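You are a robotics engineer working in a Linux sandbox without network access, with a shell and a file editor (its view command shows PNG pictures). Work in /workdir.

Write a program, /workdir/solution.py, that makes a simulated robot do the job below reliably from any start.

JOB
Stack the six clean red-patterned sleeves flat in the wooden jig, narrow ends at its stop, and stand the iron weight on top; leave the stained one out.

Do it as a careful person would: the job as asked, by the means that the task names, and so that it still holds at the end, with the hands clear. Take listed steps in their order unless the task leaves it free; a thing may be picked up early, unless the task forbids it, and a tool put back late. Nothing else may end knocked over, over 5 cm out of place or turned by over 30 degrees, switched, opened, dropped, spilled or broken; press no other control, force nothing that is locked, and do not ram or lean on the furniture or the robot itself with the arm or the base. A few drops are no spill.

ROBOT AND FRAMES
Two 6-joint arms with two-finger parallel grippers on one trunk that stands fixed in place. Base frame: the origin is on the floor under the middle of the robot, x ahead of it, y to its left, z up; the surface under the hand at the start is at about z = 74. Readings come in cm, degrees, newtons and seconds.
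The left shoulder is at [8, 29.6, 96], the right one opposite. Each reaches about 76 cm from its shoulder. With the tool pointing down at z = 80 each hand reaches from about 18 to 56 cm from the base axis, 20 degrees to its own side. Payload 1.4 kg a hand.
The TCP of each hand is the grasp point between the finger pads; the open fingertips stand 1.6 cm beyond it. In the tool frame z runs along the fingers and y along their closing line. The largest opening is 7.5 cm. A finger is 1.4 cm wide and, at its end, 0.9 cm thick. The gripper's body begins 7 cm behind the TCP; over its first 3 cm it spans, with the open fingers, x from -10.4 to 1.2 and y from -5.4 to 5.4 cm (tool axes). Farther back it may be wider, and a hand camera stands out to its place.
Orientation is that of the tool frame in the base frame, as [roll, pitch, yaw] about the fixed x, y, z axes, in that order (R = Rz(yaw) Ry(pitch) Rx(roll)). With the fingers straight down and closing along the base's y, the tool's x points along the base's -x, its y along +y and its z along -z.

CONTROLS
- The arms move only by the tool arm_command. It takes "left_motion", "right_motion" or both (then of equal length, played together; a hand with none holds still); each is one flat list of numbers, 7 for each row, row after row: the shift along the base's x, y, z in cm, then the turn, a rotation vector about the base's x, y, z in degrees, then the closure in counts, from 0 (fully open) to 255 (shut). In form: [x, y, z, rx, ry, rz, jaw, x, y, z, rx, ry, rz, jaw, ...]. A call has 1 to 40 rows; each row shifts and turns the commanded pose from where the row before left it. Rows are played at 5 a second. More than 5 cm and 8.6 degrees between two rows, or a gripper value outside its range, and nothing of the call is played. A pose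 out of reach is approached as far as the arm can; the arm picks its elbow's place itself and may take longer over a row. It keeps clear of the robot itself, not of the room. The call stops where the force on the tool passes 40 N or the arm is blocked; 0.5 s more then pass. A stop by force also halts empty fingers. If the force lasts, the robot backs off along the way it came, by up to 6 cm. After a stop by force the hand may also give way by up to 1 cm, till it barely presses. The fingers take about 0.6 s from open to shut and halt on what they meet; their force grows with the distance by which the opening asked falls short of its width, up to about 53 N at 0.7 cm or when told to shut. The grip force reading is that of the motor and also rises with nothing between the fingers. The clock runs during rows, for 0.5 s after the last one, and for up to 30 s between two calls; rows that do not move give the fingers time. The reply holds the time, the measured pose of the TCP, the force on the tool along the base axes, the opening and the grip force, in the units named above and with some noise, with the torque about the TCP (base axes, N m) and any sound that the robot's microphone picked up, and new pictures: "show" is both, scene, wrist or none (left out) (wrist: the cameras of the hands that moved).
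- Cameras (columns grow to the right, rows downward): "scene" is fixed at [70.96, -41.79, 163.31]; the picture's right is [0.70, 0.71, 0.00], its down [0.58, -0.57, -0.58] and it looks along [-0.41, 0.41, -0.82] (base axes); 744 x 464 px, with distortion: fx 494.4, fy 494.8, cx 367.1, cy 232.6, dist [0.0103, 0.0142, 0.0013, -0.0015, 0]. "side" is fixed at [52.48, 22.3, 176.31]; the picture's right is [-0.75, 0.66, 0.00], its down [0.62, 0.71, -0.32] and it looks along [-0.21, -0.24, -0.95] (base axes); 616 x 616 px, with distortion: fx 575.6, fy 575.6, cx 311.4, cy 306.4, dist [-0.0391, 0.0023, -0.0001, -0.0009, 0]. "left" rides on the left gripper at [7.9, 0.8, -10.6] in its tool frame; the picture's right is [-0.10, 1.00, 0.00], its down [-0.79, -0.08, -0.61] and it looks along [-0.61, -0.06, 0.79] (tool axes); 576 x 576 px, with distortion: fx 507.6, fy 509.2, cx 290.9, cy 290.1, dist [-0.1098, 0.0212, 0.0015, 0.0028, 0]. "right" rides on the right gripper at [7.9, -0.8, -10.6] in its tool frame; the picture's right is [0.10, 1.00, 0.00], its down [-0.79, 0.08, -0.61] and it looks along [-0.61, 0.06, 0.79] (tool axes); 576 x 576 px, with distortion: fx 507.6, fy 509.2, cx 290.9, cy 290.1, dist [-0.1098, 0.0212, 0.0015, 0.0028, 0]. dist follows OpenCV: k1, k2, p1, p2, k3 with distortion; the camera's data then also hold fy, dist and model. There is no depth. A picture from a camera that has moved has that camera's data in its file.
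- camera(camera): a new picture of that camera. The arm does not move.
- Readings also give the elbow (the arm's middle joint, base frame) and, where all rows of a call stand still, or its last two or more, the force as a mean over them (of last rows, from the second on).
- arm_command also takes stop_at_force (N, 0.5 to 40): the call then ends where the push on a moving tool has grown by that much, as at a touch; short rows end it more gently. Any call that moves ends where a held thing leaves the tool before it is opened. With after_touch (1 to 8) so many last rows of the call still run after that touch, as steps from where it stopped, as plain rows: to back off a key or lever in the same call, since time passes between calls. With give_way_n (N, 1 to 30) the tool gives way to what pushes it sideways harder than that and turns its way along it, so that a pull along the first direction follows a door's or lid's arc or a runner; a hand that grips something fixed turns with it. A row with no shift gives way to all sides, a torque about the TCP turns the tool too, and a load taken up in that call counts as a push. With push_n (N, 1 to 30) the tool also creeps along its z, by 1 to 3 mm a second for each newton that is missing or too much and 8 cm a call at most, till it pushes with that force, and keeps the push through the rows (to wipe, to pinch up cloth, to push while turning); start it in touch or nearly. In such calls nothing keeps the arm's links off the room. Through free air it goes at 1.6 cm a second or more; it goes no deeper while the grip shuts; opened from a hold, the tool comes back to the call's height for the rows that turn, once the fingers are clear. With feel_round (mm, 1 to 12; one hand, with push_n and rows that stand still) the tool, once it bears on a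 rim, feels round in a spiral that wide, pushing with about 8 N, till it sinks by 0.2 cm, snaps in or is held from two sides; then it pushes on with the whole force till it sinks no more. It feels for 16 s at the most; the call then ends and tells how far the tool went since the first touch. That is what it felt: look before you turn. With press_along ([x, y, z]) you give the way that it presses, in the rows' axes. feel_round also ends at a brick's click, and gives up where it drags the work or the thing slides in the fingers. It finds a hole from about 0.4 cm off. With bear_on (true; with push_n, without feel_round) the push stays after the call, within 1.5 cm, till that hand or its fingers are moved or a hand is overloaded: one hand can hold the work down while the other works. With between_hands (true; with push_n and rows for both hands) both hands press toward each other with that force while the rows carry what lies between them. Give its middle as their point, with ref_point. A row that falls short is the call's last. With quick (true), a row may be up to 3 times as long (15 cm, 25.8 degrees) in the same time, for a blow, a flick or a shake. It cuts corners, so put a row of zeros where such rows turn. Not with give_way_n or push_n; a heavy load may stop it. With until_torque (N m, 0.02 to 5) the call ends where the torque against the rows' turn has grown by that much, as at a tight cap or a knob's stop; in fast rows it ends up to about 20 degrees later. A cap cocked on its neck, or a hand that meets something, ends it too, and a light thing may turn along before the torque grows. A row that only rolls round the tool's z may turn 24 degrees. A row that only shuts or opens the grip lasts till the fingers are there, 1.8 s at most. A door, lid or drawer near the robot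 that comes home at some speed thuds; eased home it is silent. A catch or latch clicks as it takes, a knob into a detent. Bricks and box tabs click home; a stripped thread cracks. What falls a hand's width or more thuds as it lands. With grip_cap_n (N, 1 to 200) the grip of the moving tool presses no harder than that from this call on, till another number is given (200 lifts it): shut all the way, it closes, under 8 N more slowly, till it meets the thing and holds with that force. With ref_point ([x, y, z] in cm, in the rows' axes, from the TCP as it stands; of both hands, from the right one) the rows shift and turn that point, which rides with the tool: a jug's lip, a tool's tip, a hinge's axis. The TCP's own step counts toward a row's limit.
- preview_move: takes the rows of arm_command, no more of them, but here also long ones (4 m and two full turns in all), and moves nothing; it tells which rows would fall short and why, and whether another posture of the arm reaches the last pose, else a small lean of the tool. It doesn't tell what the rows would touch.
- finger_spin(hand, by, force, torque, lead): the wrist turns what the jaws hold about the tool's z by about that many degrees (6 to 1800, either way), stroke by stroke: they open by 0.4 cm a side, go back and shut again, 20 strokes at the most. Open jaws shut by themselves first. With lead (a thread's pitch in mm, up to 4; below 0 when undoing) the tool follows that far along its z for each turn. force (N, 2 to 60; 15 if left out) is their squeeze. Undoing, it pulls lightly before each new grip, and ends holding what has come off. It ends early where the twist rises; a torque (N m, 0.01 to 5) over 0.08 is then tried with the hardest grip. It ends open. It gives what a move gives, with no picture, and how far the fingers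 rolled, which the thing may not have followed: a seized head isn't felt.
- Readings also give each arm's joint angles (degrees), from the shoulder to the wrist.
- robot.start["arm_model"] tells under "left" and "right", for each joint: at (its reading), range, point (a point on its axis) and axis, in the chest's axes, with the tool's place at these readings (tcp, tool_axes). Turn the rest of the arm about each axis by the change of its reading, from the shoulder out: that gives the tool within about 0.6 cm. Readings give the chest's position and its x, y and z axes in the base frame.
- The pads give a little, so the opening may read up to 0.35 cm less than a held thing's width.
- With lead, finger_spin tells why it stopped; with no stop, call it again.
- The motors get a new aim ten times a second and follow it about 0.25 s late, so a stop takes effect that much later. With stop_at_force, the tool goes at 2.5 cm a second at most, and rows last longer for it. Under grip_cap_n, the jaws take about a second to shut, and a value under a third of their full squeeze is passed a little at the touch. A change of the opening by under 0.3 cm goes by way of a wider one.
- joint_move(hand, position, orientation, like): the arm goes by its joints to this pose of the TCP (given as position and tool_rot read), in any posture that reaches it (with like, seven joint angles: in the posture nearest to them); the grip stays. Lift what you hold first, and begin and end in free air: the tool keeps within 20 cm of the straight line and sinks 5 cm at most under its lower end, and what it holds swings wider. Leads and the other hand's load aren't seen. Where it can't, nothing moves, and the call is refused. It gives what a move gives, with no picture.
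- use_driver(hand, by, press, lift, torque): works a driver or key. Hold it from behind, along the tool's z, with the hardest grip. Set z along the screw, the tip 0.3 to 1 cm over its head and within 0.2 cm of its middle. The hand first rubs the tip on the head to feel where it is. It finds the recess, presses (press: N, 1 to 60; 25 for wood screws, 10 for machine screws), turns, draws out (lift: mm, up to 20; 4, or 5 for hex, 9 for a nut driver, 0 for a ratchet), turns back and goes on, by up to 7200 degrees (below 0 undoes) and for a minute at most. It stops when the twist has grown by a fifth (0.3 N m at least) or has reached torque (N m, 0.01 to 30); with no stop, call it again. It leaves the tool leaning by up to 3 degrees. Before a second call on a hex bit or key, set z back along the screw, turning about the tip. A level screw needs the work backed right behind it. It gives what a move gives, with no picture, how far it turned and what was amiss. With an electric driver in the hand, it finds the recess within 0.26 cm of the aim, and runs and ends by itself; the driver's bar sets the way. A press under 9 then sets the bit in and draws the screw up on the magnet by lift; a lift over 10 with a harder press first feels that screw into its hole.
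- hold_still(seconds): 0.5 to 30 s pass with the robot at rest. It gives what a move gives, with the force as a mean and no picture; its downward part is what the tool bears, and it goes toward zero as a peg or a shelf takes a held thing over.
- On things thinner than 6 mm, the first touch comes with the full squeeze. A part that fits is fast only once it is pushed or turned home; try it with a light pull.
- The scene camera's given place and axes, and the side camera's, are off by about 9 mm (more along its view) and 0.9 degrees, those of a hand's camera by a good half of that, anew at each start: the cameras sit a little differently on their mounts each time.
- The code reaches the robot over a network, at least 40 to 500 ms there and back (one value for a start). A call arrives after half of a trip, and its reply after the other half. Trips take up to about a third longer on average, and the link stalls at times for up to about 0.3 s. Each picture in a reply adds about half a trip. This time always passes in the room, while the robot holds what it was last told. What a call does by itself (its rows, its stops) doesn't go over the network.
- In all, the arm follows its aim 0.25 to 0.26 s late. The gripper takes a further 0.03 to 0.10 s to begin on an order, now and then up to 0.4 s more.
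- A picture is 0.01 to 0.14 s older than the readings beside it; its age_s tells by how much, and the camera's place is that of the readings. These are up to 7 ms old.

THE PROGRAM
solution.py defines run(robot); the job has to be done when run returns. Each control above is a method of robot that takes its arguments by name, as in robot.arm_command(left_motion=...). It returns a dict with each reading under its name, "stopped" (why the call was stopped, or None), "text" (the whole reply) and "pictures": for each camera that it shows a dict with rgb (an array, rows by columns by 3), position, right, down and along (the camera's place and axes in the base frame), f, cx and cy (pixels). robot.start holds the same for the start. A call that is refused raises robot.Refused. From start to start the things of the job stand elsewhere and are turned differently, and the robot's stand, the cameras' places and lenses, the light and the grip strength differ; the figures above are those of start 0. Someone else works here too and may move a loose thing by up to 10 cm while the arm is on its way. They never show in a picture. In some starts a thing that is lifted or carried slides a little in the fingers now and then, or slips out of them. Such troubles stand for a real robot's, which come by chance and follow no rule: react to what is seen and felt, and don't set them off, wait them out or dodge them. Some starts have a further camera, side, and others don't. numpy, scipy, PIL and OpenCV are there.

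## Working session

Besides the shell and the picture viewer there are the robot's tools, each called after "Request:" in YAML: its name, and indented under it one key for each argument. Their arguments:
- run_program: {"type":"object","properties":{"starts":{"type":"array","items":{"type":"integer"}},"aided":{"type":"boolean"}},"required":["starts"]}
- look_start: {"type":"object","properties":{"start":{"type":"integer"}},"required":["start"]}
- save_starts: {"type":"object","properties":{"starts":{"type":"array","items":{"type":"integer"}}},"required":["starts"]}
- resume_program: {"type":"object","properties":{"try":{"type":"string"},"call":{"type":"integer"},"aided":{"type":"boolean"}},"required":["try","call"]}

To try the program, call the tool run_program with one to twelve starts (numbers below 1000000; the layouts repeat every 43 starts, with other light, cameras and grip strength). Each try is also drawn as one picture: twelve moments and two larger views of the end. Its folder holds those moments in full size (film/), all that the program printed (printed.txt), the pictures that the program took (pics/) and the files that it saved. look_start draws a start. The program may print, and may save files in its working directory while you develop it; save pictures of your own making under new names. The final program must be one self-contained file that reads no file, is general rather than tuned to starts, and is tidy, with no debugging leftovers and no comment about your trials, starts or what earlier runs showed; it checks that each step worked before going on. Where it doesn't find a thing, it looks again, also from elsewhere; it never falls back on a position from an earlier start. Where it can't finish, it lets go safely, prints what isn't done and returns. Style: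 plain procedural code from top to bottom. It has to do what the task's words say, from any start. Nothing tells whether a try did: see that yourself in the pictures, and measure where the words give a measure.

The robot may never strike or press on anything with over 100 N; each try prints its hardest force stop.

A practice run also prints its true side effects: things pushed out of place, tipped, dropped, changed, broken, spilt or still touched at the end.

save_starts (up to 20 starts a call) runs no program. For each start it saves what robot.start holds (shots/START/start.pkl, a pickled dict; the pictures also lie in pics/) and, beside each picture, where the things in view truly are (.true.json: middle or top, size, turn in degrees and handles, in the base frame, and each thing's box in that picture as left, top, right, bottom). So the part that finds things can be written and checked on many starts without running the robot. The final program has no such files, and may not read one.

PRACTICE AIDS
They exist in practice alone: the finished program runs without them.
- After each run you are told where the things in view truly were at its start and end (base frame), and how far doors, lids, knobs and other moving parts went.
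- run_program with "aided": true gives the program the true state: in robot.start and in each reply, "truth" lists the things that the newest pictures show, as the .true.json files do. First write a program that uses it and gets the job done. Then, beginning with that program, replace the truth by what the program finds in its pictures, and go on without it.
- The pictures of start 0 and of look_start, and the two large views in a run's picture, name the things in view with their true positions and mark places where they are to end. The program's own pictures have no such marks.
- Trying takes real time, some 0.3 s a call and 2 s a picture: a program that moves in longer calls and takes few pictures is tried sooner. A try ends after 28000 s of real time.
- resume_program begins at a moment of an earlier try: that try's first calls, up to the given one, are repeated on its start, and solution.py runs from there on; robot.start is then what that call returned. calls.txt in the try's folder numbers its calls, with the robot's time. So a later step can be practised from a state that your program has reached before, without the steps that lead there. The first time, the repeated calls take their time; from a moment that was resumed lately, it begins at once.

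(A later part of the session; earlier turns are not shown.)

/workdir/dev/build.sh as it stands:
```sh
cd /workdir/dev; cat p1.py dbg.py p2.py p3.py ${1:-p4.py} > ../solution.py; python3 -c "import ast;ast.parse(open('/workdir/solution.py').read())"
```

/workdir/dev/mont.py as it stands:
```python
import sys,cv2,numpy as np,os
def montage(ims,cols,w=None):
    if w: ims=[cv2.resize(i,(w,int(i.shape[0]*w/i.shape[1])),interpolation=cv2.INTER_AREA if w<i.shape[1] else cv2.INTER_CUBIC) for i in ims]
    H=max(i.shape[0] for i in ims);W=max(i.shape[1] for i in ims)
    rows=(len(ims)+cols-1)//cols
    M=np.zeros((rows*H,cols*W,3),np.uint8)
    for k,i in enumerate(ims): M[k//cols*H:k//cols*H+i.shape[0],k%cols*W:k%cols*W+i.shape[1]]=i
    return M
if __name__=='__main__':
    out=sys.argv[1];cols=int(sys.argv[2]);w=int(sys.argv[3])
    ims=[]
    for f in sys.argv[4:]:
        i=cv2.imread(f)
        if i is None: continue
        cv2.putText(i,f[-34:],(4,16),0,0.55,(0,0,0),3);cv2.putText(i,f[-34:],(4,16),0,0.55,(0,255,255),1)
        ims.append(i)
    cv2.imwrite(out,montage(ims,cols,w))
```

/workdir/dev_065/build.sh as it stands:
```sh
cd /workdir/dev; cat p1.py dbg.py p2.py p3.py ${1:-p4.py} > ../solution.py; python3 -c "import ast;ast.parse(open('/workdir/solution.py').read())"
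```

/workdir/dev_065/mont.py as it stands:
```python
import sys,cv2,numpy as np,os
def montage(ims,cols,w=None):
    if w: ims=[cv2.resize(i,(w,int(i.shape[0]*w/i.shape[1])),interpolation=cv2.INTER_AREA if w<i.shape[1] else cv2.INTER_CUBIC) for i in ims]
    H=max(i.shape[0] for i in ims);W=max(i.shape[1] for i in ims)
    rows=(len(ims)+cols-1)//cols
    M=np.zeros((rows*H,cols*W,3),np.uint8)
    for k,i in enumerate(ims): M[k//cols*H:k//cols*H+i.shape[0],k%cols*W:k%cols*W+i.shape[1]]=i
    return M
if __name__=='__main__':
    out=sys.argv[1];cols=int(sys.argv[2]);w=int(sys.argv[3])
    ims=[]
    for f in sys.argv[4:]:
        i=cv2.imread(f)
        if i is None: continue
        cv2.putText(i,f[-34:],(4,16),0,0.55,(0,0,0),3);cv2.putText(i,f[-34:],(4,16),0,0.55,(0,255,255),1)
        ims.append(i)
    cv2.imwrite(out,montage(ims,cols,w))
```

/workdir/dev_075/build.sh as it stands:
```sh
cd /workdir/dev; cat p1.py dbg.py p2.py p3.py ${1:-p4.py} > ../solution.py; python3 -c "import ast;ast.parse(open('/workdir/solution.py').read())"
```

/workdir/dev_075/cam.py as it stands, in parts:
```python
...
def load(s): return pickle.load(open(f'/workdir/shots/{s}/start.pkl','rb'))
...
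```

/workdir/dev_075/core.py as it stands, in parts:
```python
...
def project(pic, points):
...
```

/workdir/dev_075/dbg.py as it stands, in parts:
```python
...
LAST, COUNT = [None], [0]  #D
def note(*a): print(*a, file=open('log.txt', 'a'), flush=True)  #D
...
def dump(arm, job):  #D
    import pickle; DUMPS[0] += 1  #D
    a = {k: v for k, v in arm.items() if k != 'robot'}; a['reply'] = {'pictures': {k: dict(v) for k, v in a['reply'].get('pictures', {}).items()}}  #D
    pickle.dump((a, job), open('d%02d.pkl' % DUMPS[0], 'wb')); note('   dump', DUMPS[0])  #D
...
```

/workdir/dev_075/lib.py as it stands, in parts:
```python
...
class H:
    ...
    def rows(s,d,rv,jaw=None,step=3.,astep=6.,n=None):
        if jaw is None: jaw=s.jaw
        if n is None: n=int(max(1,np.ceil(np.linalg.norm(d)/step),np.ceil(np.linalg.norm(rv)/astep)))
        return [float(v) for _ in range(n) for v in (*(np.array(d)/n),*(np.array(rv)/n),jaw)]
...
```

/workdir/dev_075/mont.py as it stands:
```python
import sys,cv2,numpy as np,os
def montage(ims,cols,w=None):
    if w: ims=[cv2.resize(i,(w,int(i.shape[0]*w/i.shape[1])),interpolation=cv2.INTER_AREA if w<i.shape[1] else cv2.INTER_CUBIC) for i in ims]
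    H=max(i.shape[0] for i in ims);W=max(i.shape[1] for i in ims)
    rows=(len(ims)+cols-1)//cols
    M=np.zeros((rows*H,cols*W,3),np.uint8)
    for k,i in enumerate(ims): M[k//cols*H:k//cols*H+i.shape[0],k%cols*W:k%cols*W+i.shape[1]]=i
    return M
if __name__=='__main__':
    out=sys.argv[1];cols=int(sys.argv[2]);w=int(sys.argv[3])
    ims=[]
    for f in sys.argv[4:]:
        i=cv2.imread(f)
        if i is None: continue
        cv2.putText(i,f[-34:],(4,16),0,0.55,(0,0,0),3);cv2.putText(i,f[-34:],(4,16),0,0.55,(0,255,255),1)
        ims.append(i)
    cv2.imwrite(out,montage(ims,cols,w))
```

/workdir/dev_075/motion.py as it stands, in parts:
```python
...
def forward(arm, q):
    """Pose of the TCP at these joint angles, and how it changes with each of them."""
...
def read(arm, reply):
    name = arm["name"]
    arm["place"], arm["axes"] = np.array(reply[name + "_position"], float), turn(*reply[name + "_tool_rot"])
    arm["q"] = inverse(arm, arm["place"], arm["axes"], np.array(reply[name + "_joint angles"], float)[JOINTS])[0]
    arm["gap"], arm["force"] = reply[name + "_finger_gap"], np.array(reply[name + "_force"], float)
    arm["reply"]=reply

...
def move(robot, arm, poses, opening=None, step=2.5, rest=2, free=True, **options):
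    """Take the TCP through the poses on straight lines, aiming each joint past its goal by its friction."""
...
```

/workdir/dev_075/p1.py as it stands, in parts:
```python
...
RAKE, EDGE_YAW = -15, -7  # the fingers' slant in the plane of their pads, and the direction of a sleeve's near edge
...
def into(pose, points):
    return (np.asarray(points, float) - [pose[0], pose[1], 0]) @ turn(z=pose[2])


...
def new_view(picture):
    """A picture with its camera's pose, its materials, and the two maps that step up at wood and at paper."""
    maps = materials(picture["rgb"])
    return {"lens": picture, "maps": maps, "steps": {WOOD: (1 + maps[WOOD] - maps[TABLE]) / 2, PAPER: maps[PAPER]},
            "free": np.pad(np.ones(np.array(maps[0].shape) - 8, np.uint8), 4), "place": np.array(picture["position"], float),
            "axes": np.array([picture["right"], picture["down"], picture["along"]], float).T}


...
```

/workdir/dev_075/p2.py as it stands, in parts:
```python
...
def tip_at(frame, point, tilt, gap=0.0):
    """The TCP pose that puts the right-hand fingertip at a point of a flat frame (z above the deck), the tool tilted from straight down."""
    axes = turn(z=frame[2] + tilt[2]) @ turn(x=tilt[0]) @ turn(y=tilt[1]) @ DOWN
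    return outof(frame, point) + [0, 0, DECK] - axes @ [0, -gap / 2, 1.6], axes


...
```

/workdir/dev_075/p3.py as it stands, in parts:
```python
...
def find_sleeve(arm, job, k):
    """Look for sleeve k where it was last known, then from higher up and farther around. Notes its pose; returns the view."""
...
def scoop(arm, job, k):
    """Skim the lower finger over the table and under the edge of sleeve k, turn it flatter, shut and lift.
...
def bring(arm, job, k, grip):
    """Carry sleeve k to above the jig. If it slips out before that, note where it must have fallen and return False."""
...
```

View /workdir/dev/a.png

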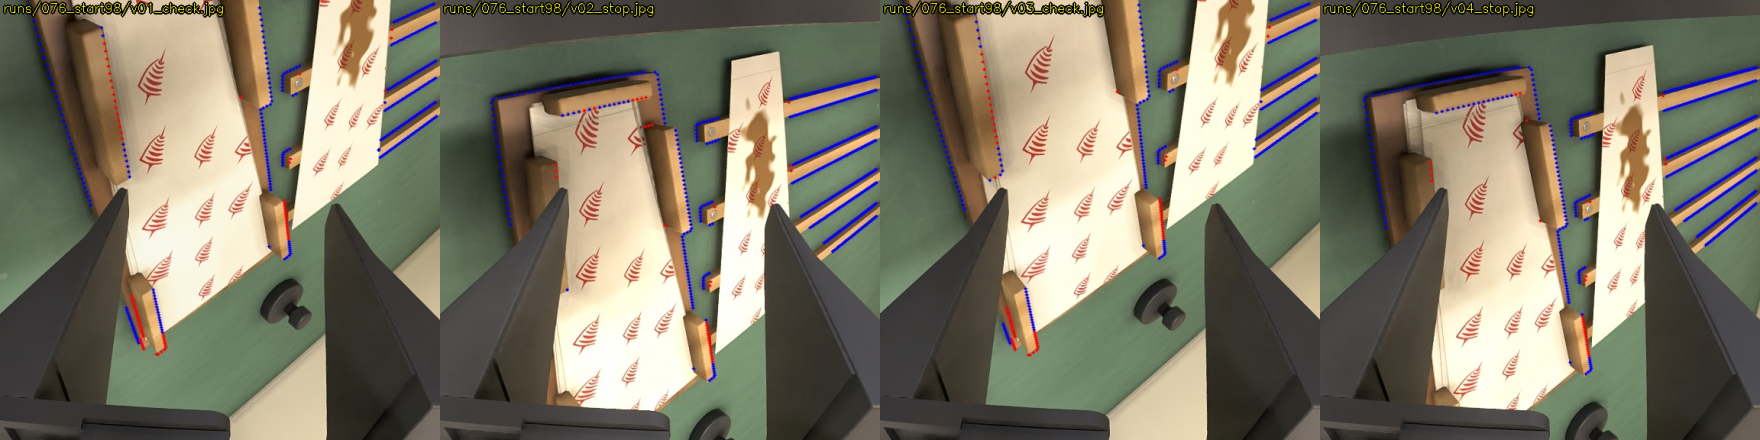

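```bash
cd /workdir && grep -n "SLEEVE\|dump\|faults" runs/072_start55/log.txt | awk '/SLEEVE 5/{p=1} p' | head -30 | tr '\n' ';' | cut -c1-1200; echo; python3 - <<'E'
import pickle,cv2,numpy as np,glob,re
def pic(run,n):
    a,j=pickle.load(open('/workdir/runs/%s/d%02d.pkl'%(run,n),'rb')); im=a['reply']['pictures']['right']['rgb'][...,::-1].copy(); cv2.putText(im,'%s d%d'%(run,n),(5,20),0,0.6,(0,0,255),2); return im
L=open('/workdir/runs/072_start55/log.txt').read().split('SLEEVE 5')[1]
d=int(re.findall(r'dump (\d+)',L.split('faults')[0])[-1])
ims=[pic('075_start98',30),pic('075_start98',37),pic('075_start98',43),pic('072_start55',d-1),pic('072_start55',d),pic('072_start55',d+4)]
cv2.imwrite('/workdir/dev/a.png',np.vstack([np.hstack(ims[:3]),np.hstack(ims[3:])]))
E
```

```text
203:SLEEVE 5;206:   dump 23;223:   dump 24;239:   dump 25;256:   dump 26;261:   dump 27;284:   dump 28;287:   dump 29;290:   faults [0.01 0.01 0.01 0.  ] [0.85 0.95 1.05 1.05 0.95 0.75 0.65 0.45 0.35];304:   dump 30;309:   faults [0.02 0.   0.01 0.  ] [0.75 0.85 0.95 1.05 0.85 0.65 0.55 0.35 0.25];323:   dump 31;328:   faults [0.01 0.02 0.01 0.  ] [0.95 1.05 1.05 1.15 1.25 0.95 0.75 0.55 0.35];340:   dump 32;345:   faults [0.02 0.   0.01 0.  ] [0.95 0.95 1.05 1.15 1.05 0.85 0.65 0.45 0.35];347:   dump 33;351:SLEEVE 6;354:   dump 34;370:   dump 35;386:   dump 36;402:   dump 37;407:   dump 38;430:   dump 39;433:   dump 40;436:   faults [0.02 0.02 0.01 0.  ] [0.55 0.45 0.35 0.35 0.45 0.35 0.35 0.35 0.35];438:   dump 41;444:   dump 42;460:   dump 43;476:   dump 44;484:   dump 45;
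```

View /workdir/dev/a.png

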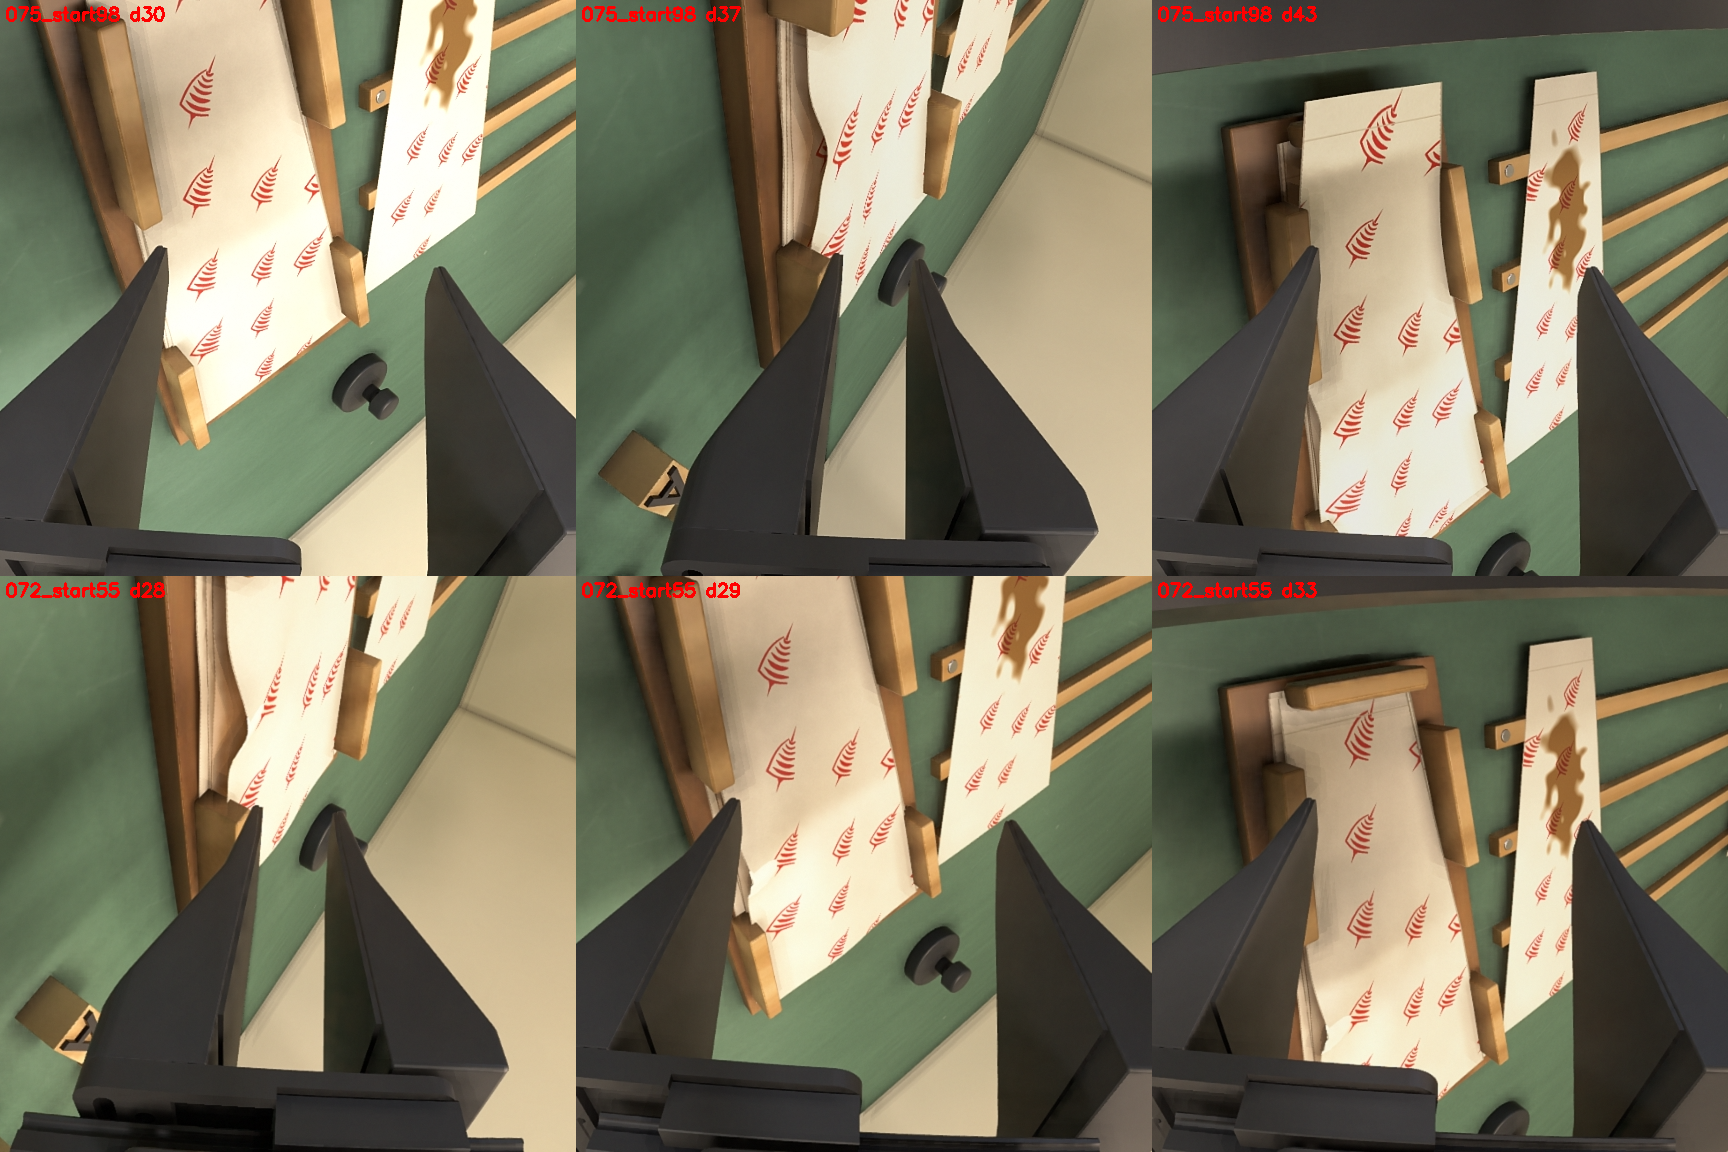

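```bash
cd /workdir && cat > dev/creases.py <<'E'
import pickle,cv2,numpy as np,glob,re,sys,os
os.chdir('/tmp'); sys.path.insert(0,'/workdir')
import importlib.util
src=''.join(open('/workdir/dev/'+f).read() for f in ('p1.py','dbg.py','p2.py','p3.py','p4.py')); S={}; exec(src,S)
tiles=[];rows=[]
for pat in sys.argv[1:]:
  for run in sorted(glob.glob('/workdir/runs/'+pat)):
    L=open(run+'/log.txt').read()
    for part in L.split('SLEEVE ')[1:]:
        if ' shut ' not in part or 'faults' not in part: continue
        head=part.split('faults')[0]
        last=head[head.rindex('   shut '):]
        ds=re.findall(r'dump (\d+)',last)
        if not ds: continue
        a,j=pickle.load(open(run+'/d%02d.pkl'%int(ds[0]),'rb'))
        pic=a['reply']['pictures']['right']
        view={'lens':pic,'place':a['place']+a['axes']@a['mount'][0],'axes':a['axes']@a['mount'][1]}
        u,v=S['project'](view,S['outof'](j['jig'],[14.5,-4.3,75.6])).astype(int)
        im=cv2.copyMakeBorder(pic['rgb'][...,::-1],200,200,200,200,0)[v+200-130:v+200+110,u+200-50:u+200+50].copy()
        m=re.match(r'\s*shut (\S+) \[(.*?)\] (\S+)',last)
        tag='%s/%s.%s'%(run.split('/')[-1][1:3],run.split('start')[-1],part[0])
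        im=cv2.resize(im,(90,216)); cv2.putText(im,tag,(1,12),0,0.42,(255,0,0),1)
        tiles.append(im); rows.append((tag,float(m[1]),*map(float,m[2].split()),float(m[3]),'STOP' if 'stopped' in last else ''))
pickle.dump(rows,open('/workdir/dev/crease_rows.pkl','wb'))
n=21
for p in range(0,len(tiles),n*5):
    t=tiles[p:p+n*5]; t+= [np.zeros_like(tiles[0])]*(-len(t)%n)
    cv2.imwrite('/workdir/dev/cr%d.png'%(p//(n*5)),np.vstack([np.hstack(t[i:i+n]) for i in range(0,len(t),n)]))
print(len(tiles))
E
python3 dev/creases.py '070_*' '072_*' '075_*'
```

```text
177
```

View /workdir/dev/cr0.png

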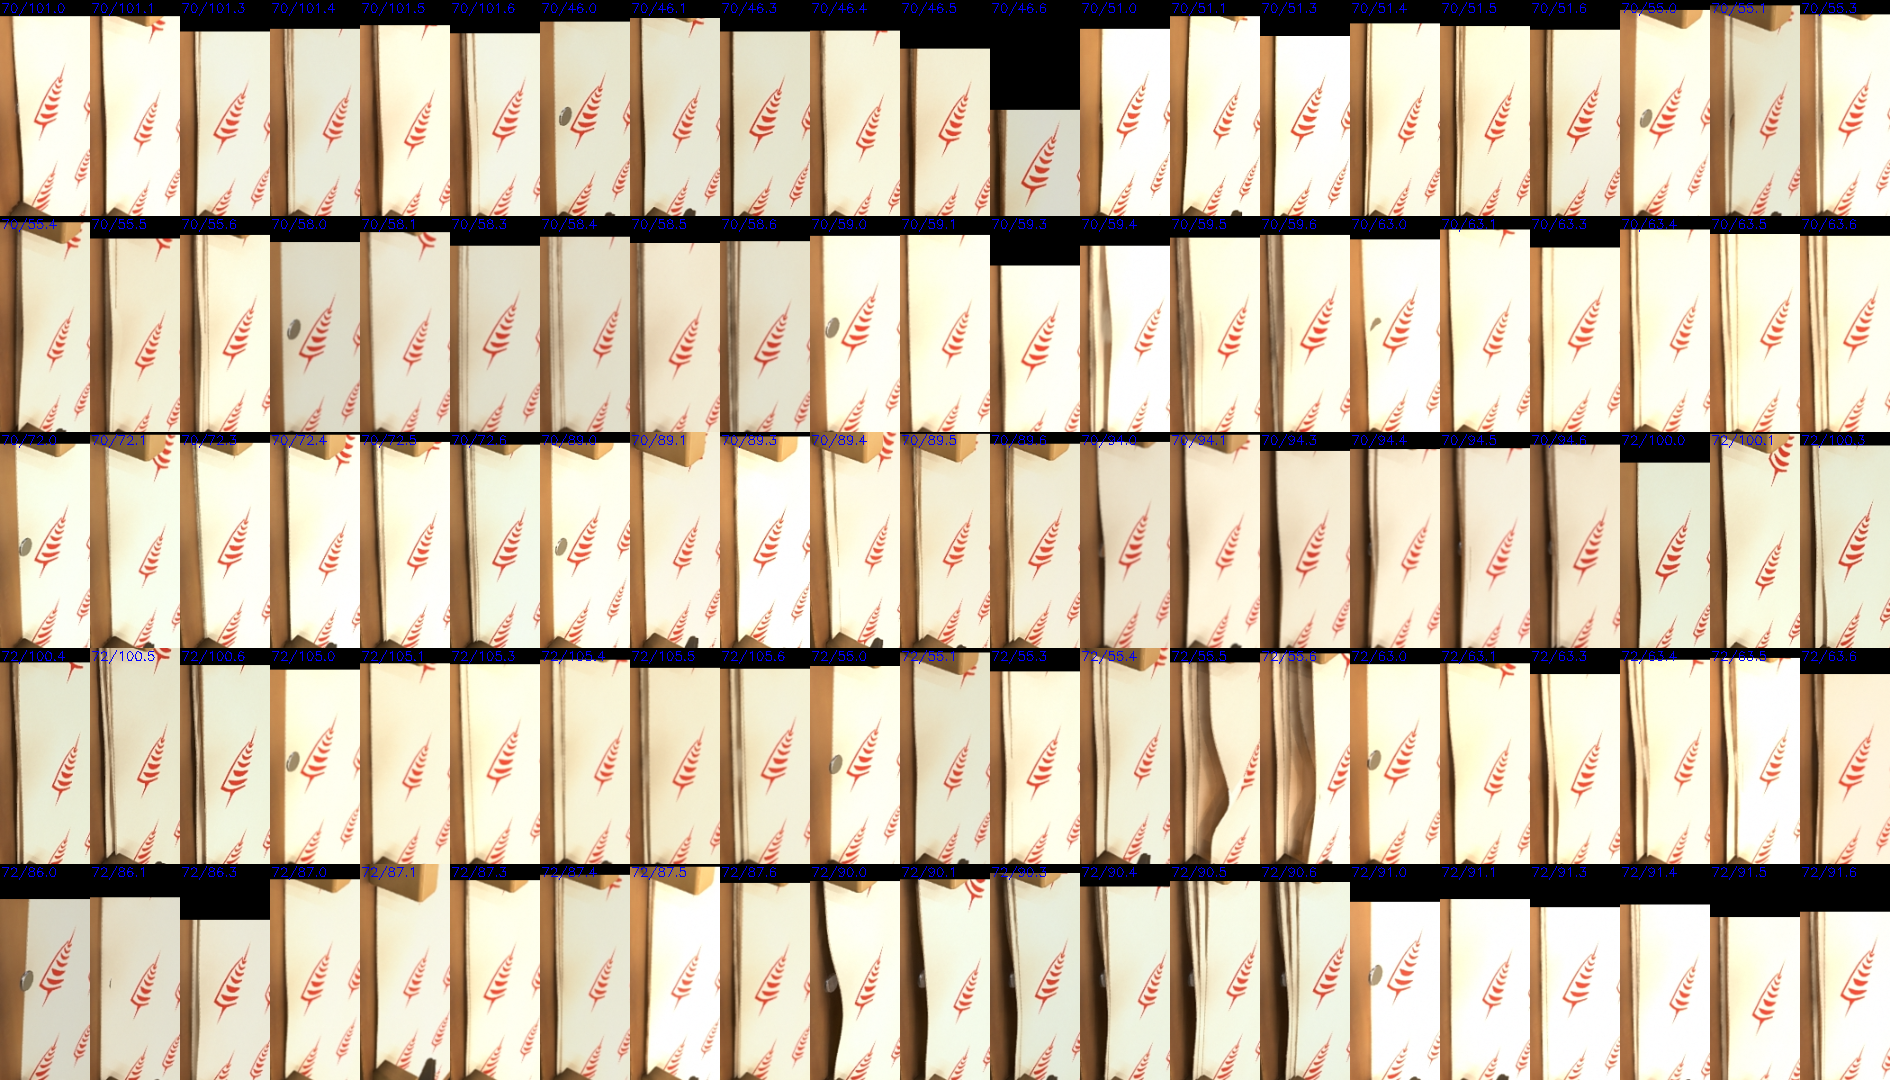

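View /workdir/dev/cr1.png

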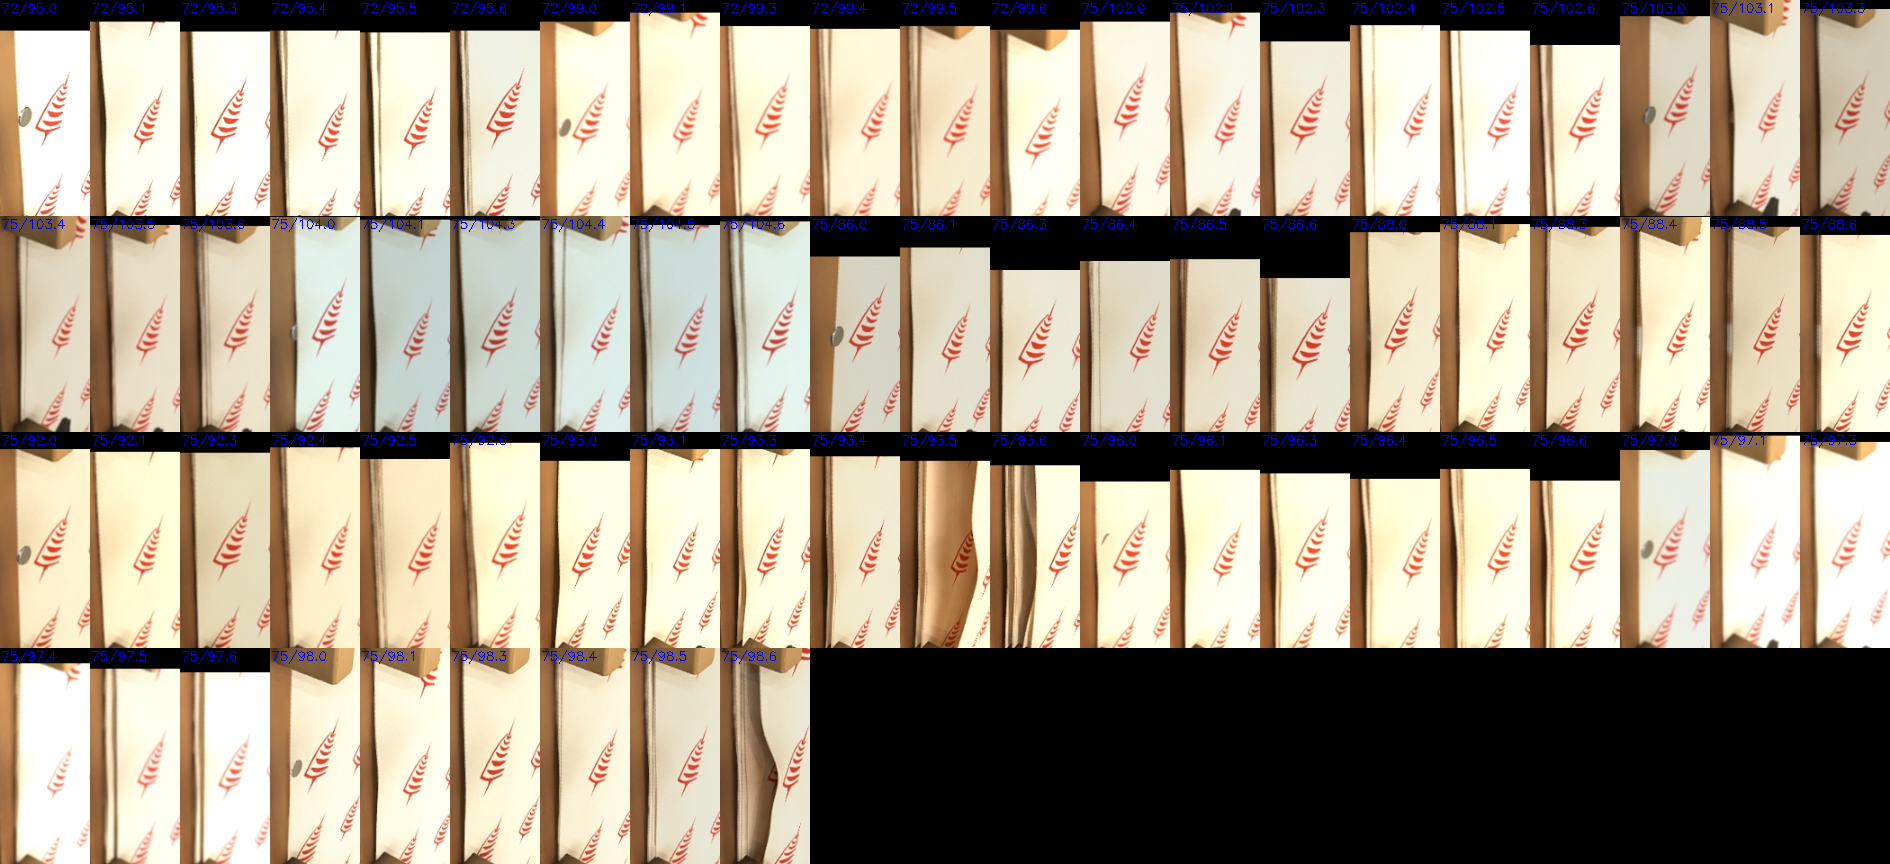

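```bash
cd /workdir && python3 - <<'E'
import pickle,numpy as np
rows=pickle.load(open('dev/crease_rows.pkl','rb'))
A=np.array([r[1:6] for r in rows]); K=np.array([int(r[0][-1]) for r in rows])
np.set_printoptions(precision=2,suppress=True)
for k in sorted(set(K)): print(k,A[K==k].mean(0),A[K==k].std(0))
for r in rows:
    if r[0] in ('72/55.5','75/93.5','75/98.6','70/59.4','72/90.0','70/94.0','75/93.4') or r[-1]: print(r)
E
for x in "072_start55 5" "075_start93 5" "072_start90 0" "070_start59 4"; do set -- $x; echo "=== $x"; grep -v dump runs/$1/log.txt | awk -v k=$2 '$0=="SLEEVE " k{p=1} p&&/ faults/{print; exit} p' | grep -vE " cam |seen|mv l|short|slid" | tail -20 | cut -c1-150; done
```

```text
0 [15.45 15.27 -2.36  1.46  0.16] [0.12 0.18 0.19 0.39 0.01]
1 [15.12 15.05 -2.29  1.5   0.15] [0.15 0.22 0.16 0.32 0.01]
3 [15.51 15.42 -2.31  1.4   0.14] [0.08 0.2  0.17 0.42 0.02]
4 [15.25 15.2  -2.32  1.44  0.15] [0.27 0.3  0.19 0.34 0.02]
5 [15.5  15.47 -2.24  1.51  0.16] [0.1  0.2  0.19 0.33 0.01]
6 [15.7  15.64 -2.22  1.51  0.15] [0.57 0.6  0.16 0.43 0.02]
('70/59.4', 14.96, 14.98, -2.81, 1.02, 0.12, '')
('70/94.0', 15.38, 15.21, -2.27, 1.57, 0.16, '')
('72/55.5', 15.38, 15.57, -2.17, 1.95, 0.16, '')
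('72/63.0', 15.57, 15.2, -2.13, 1.26, 0.17, 'STOP')
('72/87.0', 15.4, 15.07, -2.64, 1.33, 0.13, 'STOP')
('72/90.0', 15.5, 15.09, -2.71, 1.2, 0.14, '')
('75/102.1', 15.21, 15.21, -2.18, 0.97, 0.17, 'STOP')
('75/93.4', 15.5, 15.39, -2.17, 1.42, 0.15, 'STOP')
('75/93.5', 15.67, 15.37, -2.45, 0.8, 0.18, '')
('75/98.6', 15.46, 15.37, -2.46, 1.54, 0.16, '')
=== 072_start55 5
  mv r t 246.0 err [-0.23 -0.01 -0.13] [-0.54  0.38  0.17] F [-4.3 -3.   1.1] gap 7.51 
   sleeve 5 [-0.9  30.65 -3.46] [-0.    0.01 -0.03 -0.04 -0.08 -0.05] 361 [0.99 1.  ] blot 0.0
  mv r t 249.1 err [-0.08 -0.27 -0.04] [-0.15  0.42 -0.44] F [-3.8 -4.2  2.8] gap 3.41 
  mv r t 250.6 err [-0.06 -0.14  1.09] [-0.09  0.3  -0.12] F [-3.8 -7.2 16.7] gap 3.41 
   touch [-0.07 -0.15 -0.31] -1.4
  mv r t 251.8 err [-0.05  0.07 -0.28] [ 0.11  0.34 -0.27] F [ 3.4  3.2 -4.1] gap 3.41 
  mv r t 253.1 err [0.14 0.07 0.1 ] [ 0.05 -0.35  0.13] F [-3.5 -4.6  2.2] gap 3.41 
  mv r t 254.3 err [-0.1  -0.14  0.02] [-0.08 -0.2   0.19] F [-3.3 -3.9  2.1] gap 3.41 
  mv r t 255.8 err [-0.03  0.02  0.03] [ 0.14 -0.02  0.01] F [-3.7 -5.1  3.1] gap 3.41 
  mv r t 258.1 err [-0.1  -0.27 -0.52] [-1.21  1.16 -0.45] F [0.4 0.8 3.4] gap 3.41 
   shut 15.38 [15.57 -2.17  1.95] 0.16
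  mv r t 261.6 err [0.26 0.15 0.62] [ 0.55 -1.58 -0.07] F [ 2.5  2.5 -2.1] gap 0.16 
  mv r t 263.0 err [ 0.53 -0.02 -0.06] [-0.39 -0.08 -1.32] F [-4.4  0.2  1.4] gap 0.16 
  mv r t 264.4 err [ 0.46 -0.18 -0.26] [-0.95  0.02 -1.76] F [-4.8  1.8  2.3] gap 0.16 
  mv r t 266.1 err [ 0.29 -0.37 -0.19] [-0.81  0.19 -0.42] F [-4.2  4.3  1.5] gap 0.16 
  mv r t 268.7 err [ 0.1  -0.04  0.07] [ 0.34 -0.48 -0.11] F [ 1.9 -4.2 -3.5] gap 0.16 
  mv r t 270.2 err [0.01 0.06 0.05] [ 0.24 -0.14 -0.29] F [ 1.9 -5.  -4. ] gap 0.16 
  mv r t 274.3 err [ 0.09 -0.14  0.25] [-0.72 -0.05  0.31] F [ 0.8  1.1 -2.6] gap 1.97 
  mv r t 276.8 err [-0.02 -0.    0.08] [-0.06 -0.57  0.01] F [ 2.7 -3.3 -1. ] gap 7.48 
   faults [0.01 0.01 0.01 0.  ] [0.85 0.95 1.05 1.05 0.95 0.75 0.65 0.45 0.35]
=== 075_start93 5
  mv r t 263.7 err [-0.42  0.04 -0.51] [-0.62  0.47 -0.24] F [-4.1 -3.6  1.4] gap 7.44 
   sleeve 5 [-1.11 31.1   0.29] [-0.01  0.01 -0.1  -0.12 -0.32 -0.13] 358 [1.   0.99] blot 0.0
  mv r t 266.7 err [ 0.06 -0.39 -0.08] [-0.63  0.36 -0.42] F [-4.9 -4.8  1.2] gap 3.46 
  mv r t 268.1 err [ 0.03 -0.28  0.49] [-0.42  0.41 -0.28] F [-0.1 -2.2  7.6] gap 3.46 
   touch [ 0.01 -0.3  -0.9 ] -1.4
  mv r t 269.3 err [ 0.22 -0.12 -0.25] [-0.02 -0.05  0.03] F [ 6.3  5.4 -3.2] gap 3.46 
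  mv r t 270.4 err [0.1  0.19 0.27] [ 0.43 -0.63  0.27] F [-5.1 -4.7  1.9] gap 3.46 
  mv r t 271.6 err [0.23 0.14 0.15] [ 0.47 -0.87  0.4 ] F [-6.4 -6.   2.6] gap 3.46 
  mv r t 273.0 err [ 0.16 -0.14  0.04] [-0.08 -0.21 -0.28] F [-6.  -5.4  1.2] gap 3.46 
  mv r t 275.2 err [-0.29 -0.47 -0.81] [-1.8   1.26 -0.65] F [-0.1  0.   3.6] gap 3.46 
   shut 15.67 [15.37 -2.45  0.8 ] 0.18
  mv r t 278.5 err [0.21 0.07 0.36] [ 0.24 -0.9  -0.51] F [ 4.3  3.3 -2.1] gap 0.18 
  mv r t 279.9 err [ 0.4  -0.01 -0.13] [-0.33  0.35 -1.78] F [ 4.9  2.3 -3. ] gap 0.18 
  mv r t 281.3 err [ 0.59 -0.   -0.11] [-0.65  0.57 -2.16] F [-5.7  0.3  1.6] gap 0.18 
  mv r t 282.7 err [ 0.66 -0.15 -0.07] [-0.77  0.18 -2.14] F [-5.5  2.4  1.9] gap 0.18 
  mv r t 285.2 err [-0.22  0.23  0.34] [ 1.47  1.25 -0.46] F [ 4.2 -3.4 -3.7] gap 0.18 
  mv r t 286.6 err [-0.07  0.01  0.19] [ 0.61  0.47 -0.53] F [ 4.3 -3.4 -4.5] gap 0.18 
  mv r t 290.1 err [0.34 0.04 0.3 ] [-0.68 -0.59  0.26] F [ 1.8  0.1 -3.5] gap 1.95 
  mv r t 292.5 err [-0.44  0.19 -0.11] [-0.04  0.91  0.34] F [ 5.  -2.4 -1.8] gap 7.49 
   faults [0.47 0.12 0.01 0.01] [0.75 0.55 0.25 0.15 0.15 0.15 0.15 0.15 0.05]
=== 072_start90 0
SLEEVE 0
  mv r t 16.6 err [0.43 0.22 0.41] [ 0.53 -1.11  0.2 ] F [ 0.  -1.  -3.6] gap 7.5 
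   sleeve 0 [-0.24 16.57 -0.99] [-0.01 -0.01  0.01  0.06 -0.01  0.01] 122 [0.99 1.  ] blot 0.0
  mv r t 20.0 err [-0.17 -0.19  0.02] [-0.46  0.31 -0.18] F [-4.1 -3.9  1.9] gap 3.37 
  mv r t 21.9 err [-0.27 -0.16  0.74] [-0.09  0.62  0.08] F [-2.4 -2.8  8.7] gap 3.37 
   touch [-0.29 -0.16 -0.66] -1.4
  mv r t 23.4 err [-0.17 -0.   -0.22] [-0.13  0.23  0.4 ] F [ 4.4  4.8 -2.5] gap 3.37 
  mv r t 24.9 err [ 0.1  -0.05  0.21] [ 0.11 -0.25 -0.16] F [-5.  -4.4  2.4] gap 3.37 
  mv r t 26.5 err [0.08 0.03 0.16] [ 0.05  0.06 -0.3 ] F [-4.8 -5.4  2.8] gap 3.37 
  mv r t 28.2 err [ 0.03 -0.03 -0.02] [ 0.06 -0.05  0.09] F [-5.4 -4.7  1.7] gap 3.37 
  mv r t 30.9 err [-0.41 -0.51 -0.44] [-0.77  1.    0.03] F [-0.5 -0.2  4.6] gap 3.38 
   shut 15.5 [15.09 -2.71  1.2 ] 0.14
  mv r t 35.0 err [0.21 0.21 0.49] [ 0.63 -1.15  0.25] F [ 3.1  2.2 -1.8] gap 0.13 
  mv r t 36.5 err [ 0.28 -0.24 -0.43] [-1.15  0.46 -1.46] F [-4.1 -1.3  1.9] gap 0.13 
  mv r t 38.1 err [-0.01 -0.18 -0.45] [-0.9   0.83 -0.77] F [-5.2  0.4  3. ] gap 0.16 
  mv r t 41.1 err [-0.39  0.11 -0.17] [0.4  0.63 0.55] F [ 0.7 -0.9  3.2] gap 0.13 
  mv r t 42.6 err [ 0.22 -0.09  0.2 ] [-0.17 -0.58 -0.21] F [ 3.9 -1.7 -5.1] gap 0.13 
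  mv r t 47.3 err [0.18 0.08 0.2 ] [ 0.24 -0.32  0.05] F [ 0.4  2.6 -4.2] gap 1.94 
  mv r t 50.3 err [-0.23 -0.    0.09] [-0.04 -0.21  0.18] F [ 0.7  0.  -3.9] gap 7.49 
   faults [0.   0.12 0.01 0.05] [-0.05 -0.05 -0.05 -0.05 -0.05 -0.05 -0.05  0.05  0.05]
=== 070_start59 4
  mv r t 206.9 err [-0.15 -0.2   0.01] [0.23 0.51 0.11] F [-5.2 -7.3  1.6] gap 3.45 
  mv r t 208.8 err [-0.25 -0.14  0.68] [-0.71  0.46 -0.11] F [ -7.1 -11.5   6.2] gap 3.48 
   touch [-0.26 -0.17 -0.72] -1.4
  mv r t 210.3 err [ 0.02  0.19 -0.23] [-0.08  0.19 -0.1 ] F [ 4.9  8.9 -1.6] gap 3.46 
  mv r t 211.9 err [0.14 0.3  0.25] [ 0.46 -0.43 -0.17] F [-4.8 -9.6  1.7] gap 3.46 
  mv r t 213.4 err [-0.09  0.04  0.22] [ 0.18 -0.04  0.15] F [-5.2 -9.8  1.8] gap 3.46 
  mv r t 215.2 err [0.08 0.02 0.09] [ 0.09 -0.04  0.03] F [-5.1 -9.7  1.9] gap 3.46 
  mv r t 217.8 err [ 0.   -0.82 -0.69] [-1.75  0.9  -0.26] F [ 0.5 -0.4  4. ] gap 3.46 
   shut 14.96 [14.98 -2.81  1.02] 0.12
  mv r t 221.7 err [0.14 0.04 0.23] [ 0.34 -0.28  0.16] F [ 3.1  6.1 -1.4] gap 0.12 
  mv r t 223.4 err [ 0.1  -0.35 -0.52] [-0.97  0.96 -0.74] F [ 3.5  4.3 -2.5] gap 0.12 
  mv r t 225.1 err [-0.14 -0.28 -0.63] [-1.56  0.92 -0.85] F [ 4.8  3.4 -2.6] gap 0.12 
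  mv r t 226.8 err [-0.09 -0.22 -0.4 ] [-1.17  0.45 -1.1 ] F [ 4.4  2.2 -3.2] gap 0.12 
  mv r t 228.5 err [ 0.5  -0.16 -0.42] [-0.95  0.06 -1.48] F [-5.7  1.2  2.1] gap 0.12 
  mv r t 230.3 err [ 0.87 -0.29 -0.26] [-1.35 -0.5  -1.21] F [-3.3  3.2  1.5] gap 0.12 
  mv r t 233.2 err [-0.21 -0.01  0.1 ] [0.47 0.25 0.2 ] F [ 2.7 -4.2 -4. ] gap 0.12 
  mv r t 234.9 err [-0.03 -0.03  0.07] [ 0.15 -0.06 -0.11] F [ 1.6 -4.6 -4.6] gap 0.12 
  mv r t 239.1 err [ 0.68 -0.41  0.1 ] [-1.03 -1.16 -0.06] F [ 0.5  1.3 -2.9] gap 2.03 
  mv r t 242.2 err [-0.43  0.26  0.07] [ 0.32  0.73 -0.26] F [ 3.2 -3.7 -1.1] gap 7.51 
   faults [0.   0.   0.01 0.01] [0.45 0.35 0.25 0.15 0.15 0.05 0.05 0.05 0.05]
```

```bash
cd /workdir && grep -n "373.4\|390.2\|395.3" runs/075_start98/calls.txt
cat > dev/p4_lay.py <<'E'


def shot(arm, tag):
    rep = arm['robot'].camera(camera='scene'); a = rep['pictures']['scene']['rgb'][..., ::-1]
    u, v = project(new_view(rep['pictures']['scene']), arm['place']).astype(int)
    a = cv2.resize(cv2.copyMakeBorder(a, 200, 200, 200, 200, 0)[v + 200 - 70:v + 200 + 90, u + 200 - 70:u + 200 + 90], (400, 400), interpolation=cv2.INTER_CUBIC)
    b = cv2.resize(arm['robot'].camera(camera='right')['pictures']['right']['rgb'][..., ::-1], (400, 400))
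    COUNT[0] += 1; cv2.imwrite('s%02d_%s.jpg' % (COUNT[0], tag), np.vstack([a, b]))
    ts = {tuple(t['centre']): t for t in rep['truth'] if 'sleeve' in t['name'] and t['name'][0] == 'r'}.values()
    t = max(ts, key=lambda t: t['top_z']); J = (19.8, -24.7, 0)
    note('   CORN', tag, 'C', into(J, t['centre']) - [0, 0, 75], 'top %.1f' % (t['top_z'] - 75), *(into(J, t['corners']) - [0, 0, 75]).round(1))


def run(robot):
    import pickle
    arm, job = pickle.load(open('/workdir/runs/075_start98/d36.pkl', 'rb'))
    arm["robot"] = robot
    read(arm, robot.start)
    arm["aim"] = forward(arm, arm["motors"])[:2]
    find_sleeve(arm, job, 6)
    grip = scoop(arm, job, 6); shot(arm, 'lifted')
    bring(arm, job, 6, grip); shot(arm, 'brought')
    way = [(4, -3, 8.5, 72), (2.5, -5, 5.5, 67), (1.0, -4.0, 3.4, 63), (-0.4, -3.4, 2.5, 61), (-0.4, -6.8, 2.5, 61), (-0.4, -7.5, 5, 61)]
    way = [tip_at(job["jig"], (grip + x, y, z), (tilt, RAKE, EDGE_YAW + 1.7)) for x, y, z, tilt in way]
    for k in range(4):
        move(arm, way[k:k + 1], step=1.5 if k < 3 else 0.8); shot(arm, 'way%d' % k)
    move(arm, [], 2, rest=3); shot(arm, 'open')
    move(arm, way[4:], step=1.2, rest=2); shot(arm, 'out')
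E
sh dev/build.sh p4_lay.py; grep " 373.4 " runs/075_start98/calls.txt
```

```text
184:184 373.4 s arm_command
193:193 390.2 s arm_command
196:196 395.3 s arm_command
184 373.4 s arm_command
```

Request:
resume_program:
  try: "075_start98"
  call: 184
  aided: true

```text
start 98: the program ran to its end; ended at 409 s after 37 calls; force stops 0; side effects: none; picture: runs/077_start98/film.png
truly, at the start (base frame, cm): red-patterned sleeve middle [33.4, 34.2, 75.0]; red-patterned sleeve middle [33.7, 26.9, 75.0]; red-patterned sleeve middle [34.0, 20.1, 75.0]; red-patterned sleeve middle [33.4, 12.9, 75.0]; red-patterned sleeve middle [34.0, -1.1, 75.0]; red-patterned sleeve middle [33.4, -8.2, 75.0]; round iron weight middle [59.0, -15.3, 76.3], turned -180.0 degrees; red locking key middle [23.5, -42.0, 75.0], turned -83.0 degrees; red locking key middle [31.5, -42.0, 75.0], turned -98.0 degrees; stained red-patterned sleeve middle [33.7, 6.1, 75.0]; steel printing frame middle [26.0, -59.5, 74.9], turned -90.0 degrees; spit picture block middle [42.8, -46.5, 75.2], turned -2.0 degrees; letter a block middle [42.8, -40.0, 75.2], turned -87.0 degrees; letter r block middle [42.8, -53.0, 75.2], turned -96.0 degrees; letter o block middle [50.5, -45.6, 75.2], turned -85.0 degrees; letter m block middle [50.5, -40.0, 75.2], turned -94.0 degrees
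truly, at the end (base frame, cm): red-patterned sleeve middle [33.5, -24.6, 75.5]; red-patterned sleeve middle [33.5, -24.4, 75.5]; red-patterned sleeve middle [33.5, -24.8, 75.4]; red-patterned sleeve middle [33.5, -24.9, 75.4]; red-patterned sleeve middle [33.5, -24.7, 75.3]; red-patterned sleeve middle [33.5, -24.4, 75.2]; round iron weight middle [59.0, -15.3, 76.3], turned -180.0 degrees; red locking key middle [31.5, -42.0, 75.0], turned -98.0 degrees; letter a block middle [42.8, -40.0, 75.2], turned -87.0 degrees; red locking key middle [23.5, -42.0, 75.0], turned -83.0 degrees; spit picture block middle [42.8, -46.5, 75.2], turned -2.0 degrees; letter m block middle [50.5, -40.0, 75.2], turned -94.0 degrees; letter o block middle [50.5, -45.6, 75.2], turned -85.0 degrees; letter a block middle [50.5, -51.1, 75.2], turned 88.0 degrees; stained red-patterned sleeve middle [32.8, -8.0, 75.0]; steel printing frame middle [26.0, -59.5, 74.9], turned -90.0 degrees
```

```bash
cd /workdir; grep -E "CORN|shut|sleeve" runs/077_start98/log.txt | cut -c1-220; python3 dev/mont.py dev/a.png 4 400 runs/077_start98/s*.jpg
```

```text
   sleeve 6 [-0.64 28.98  3.79] [-0.01  0.2  -0.05 -0.07 -0.18 -0.07] 476 [1. 1.] blot 0.0
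   shut 15.5 [15.93 -2.08  1.84] 0.13
   CORN lifted C [13.6 27.1  5.8] top 10.3 [ 0.9 25.1  1.8] [ 1.7 21.   5.5] [26.6 23.4  8. ] [25.2 32.7  0.7]
   CORN brought C [18.1  3.8  9.8] top 13.6 [5.8 3.2 4.5] [ 6.2 -1.7  7.1] [31.  -0.7 12.1] [30.2 10.3  7.4]
   CORN way0 C [17.9  0.4  5.6] top 9.3 [ 5.4 -0.3  0.5] [ 5.8 -5.2  3.2] [30.9 -3.9  7.9] [30.   7.   3.1]
   CORN way1 C [15.8 -1.7  3.7] top 6.7 [ 2.2 -1.3  1.3] [ 2.8 -6.3  3.8] [29.3 -5.9  5.6] [28.1  4.7  0.2]
   CORN way2 C [14.6 -0.5  2. ] top 4.0 [0.7 0.5 0.6] [ 1.2 -4.5  2.9] [28.2 -4.9  3.7] [27.   6.5  0.4]
   CORN way3 C [13.3  0.2  1.6] top 4.1 [-0.1  1.5  0.3] [ 0.1 -3.3  3.1] [26.6 -5.3  1.1] [26.   6.6  0.4]
   CORN open C [13.8  0.   1.1] top 2.5 [-0.1  1.8  0.7] [ 0.3 -3.5  2.4] [27.2 -5.2  1.2] [26.4  6.7  0.4]
   CORN out C [13.7  0.1  0.5] top 0.6 [-0.1  2.4  0.5] [ 0.1 -3.2  0.5] [27.  -5.4  0.5] [26.6  6.6  0.5]
```

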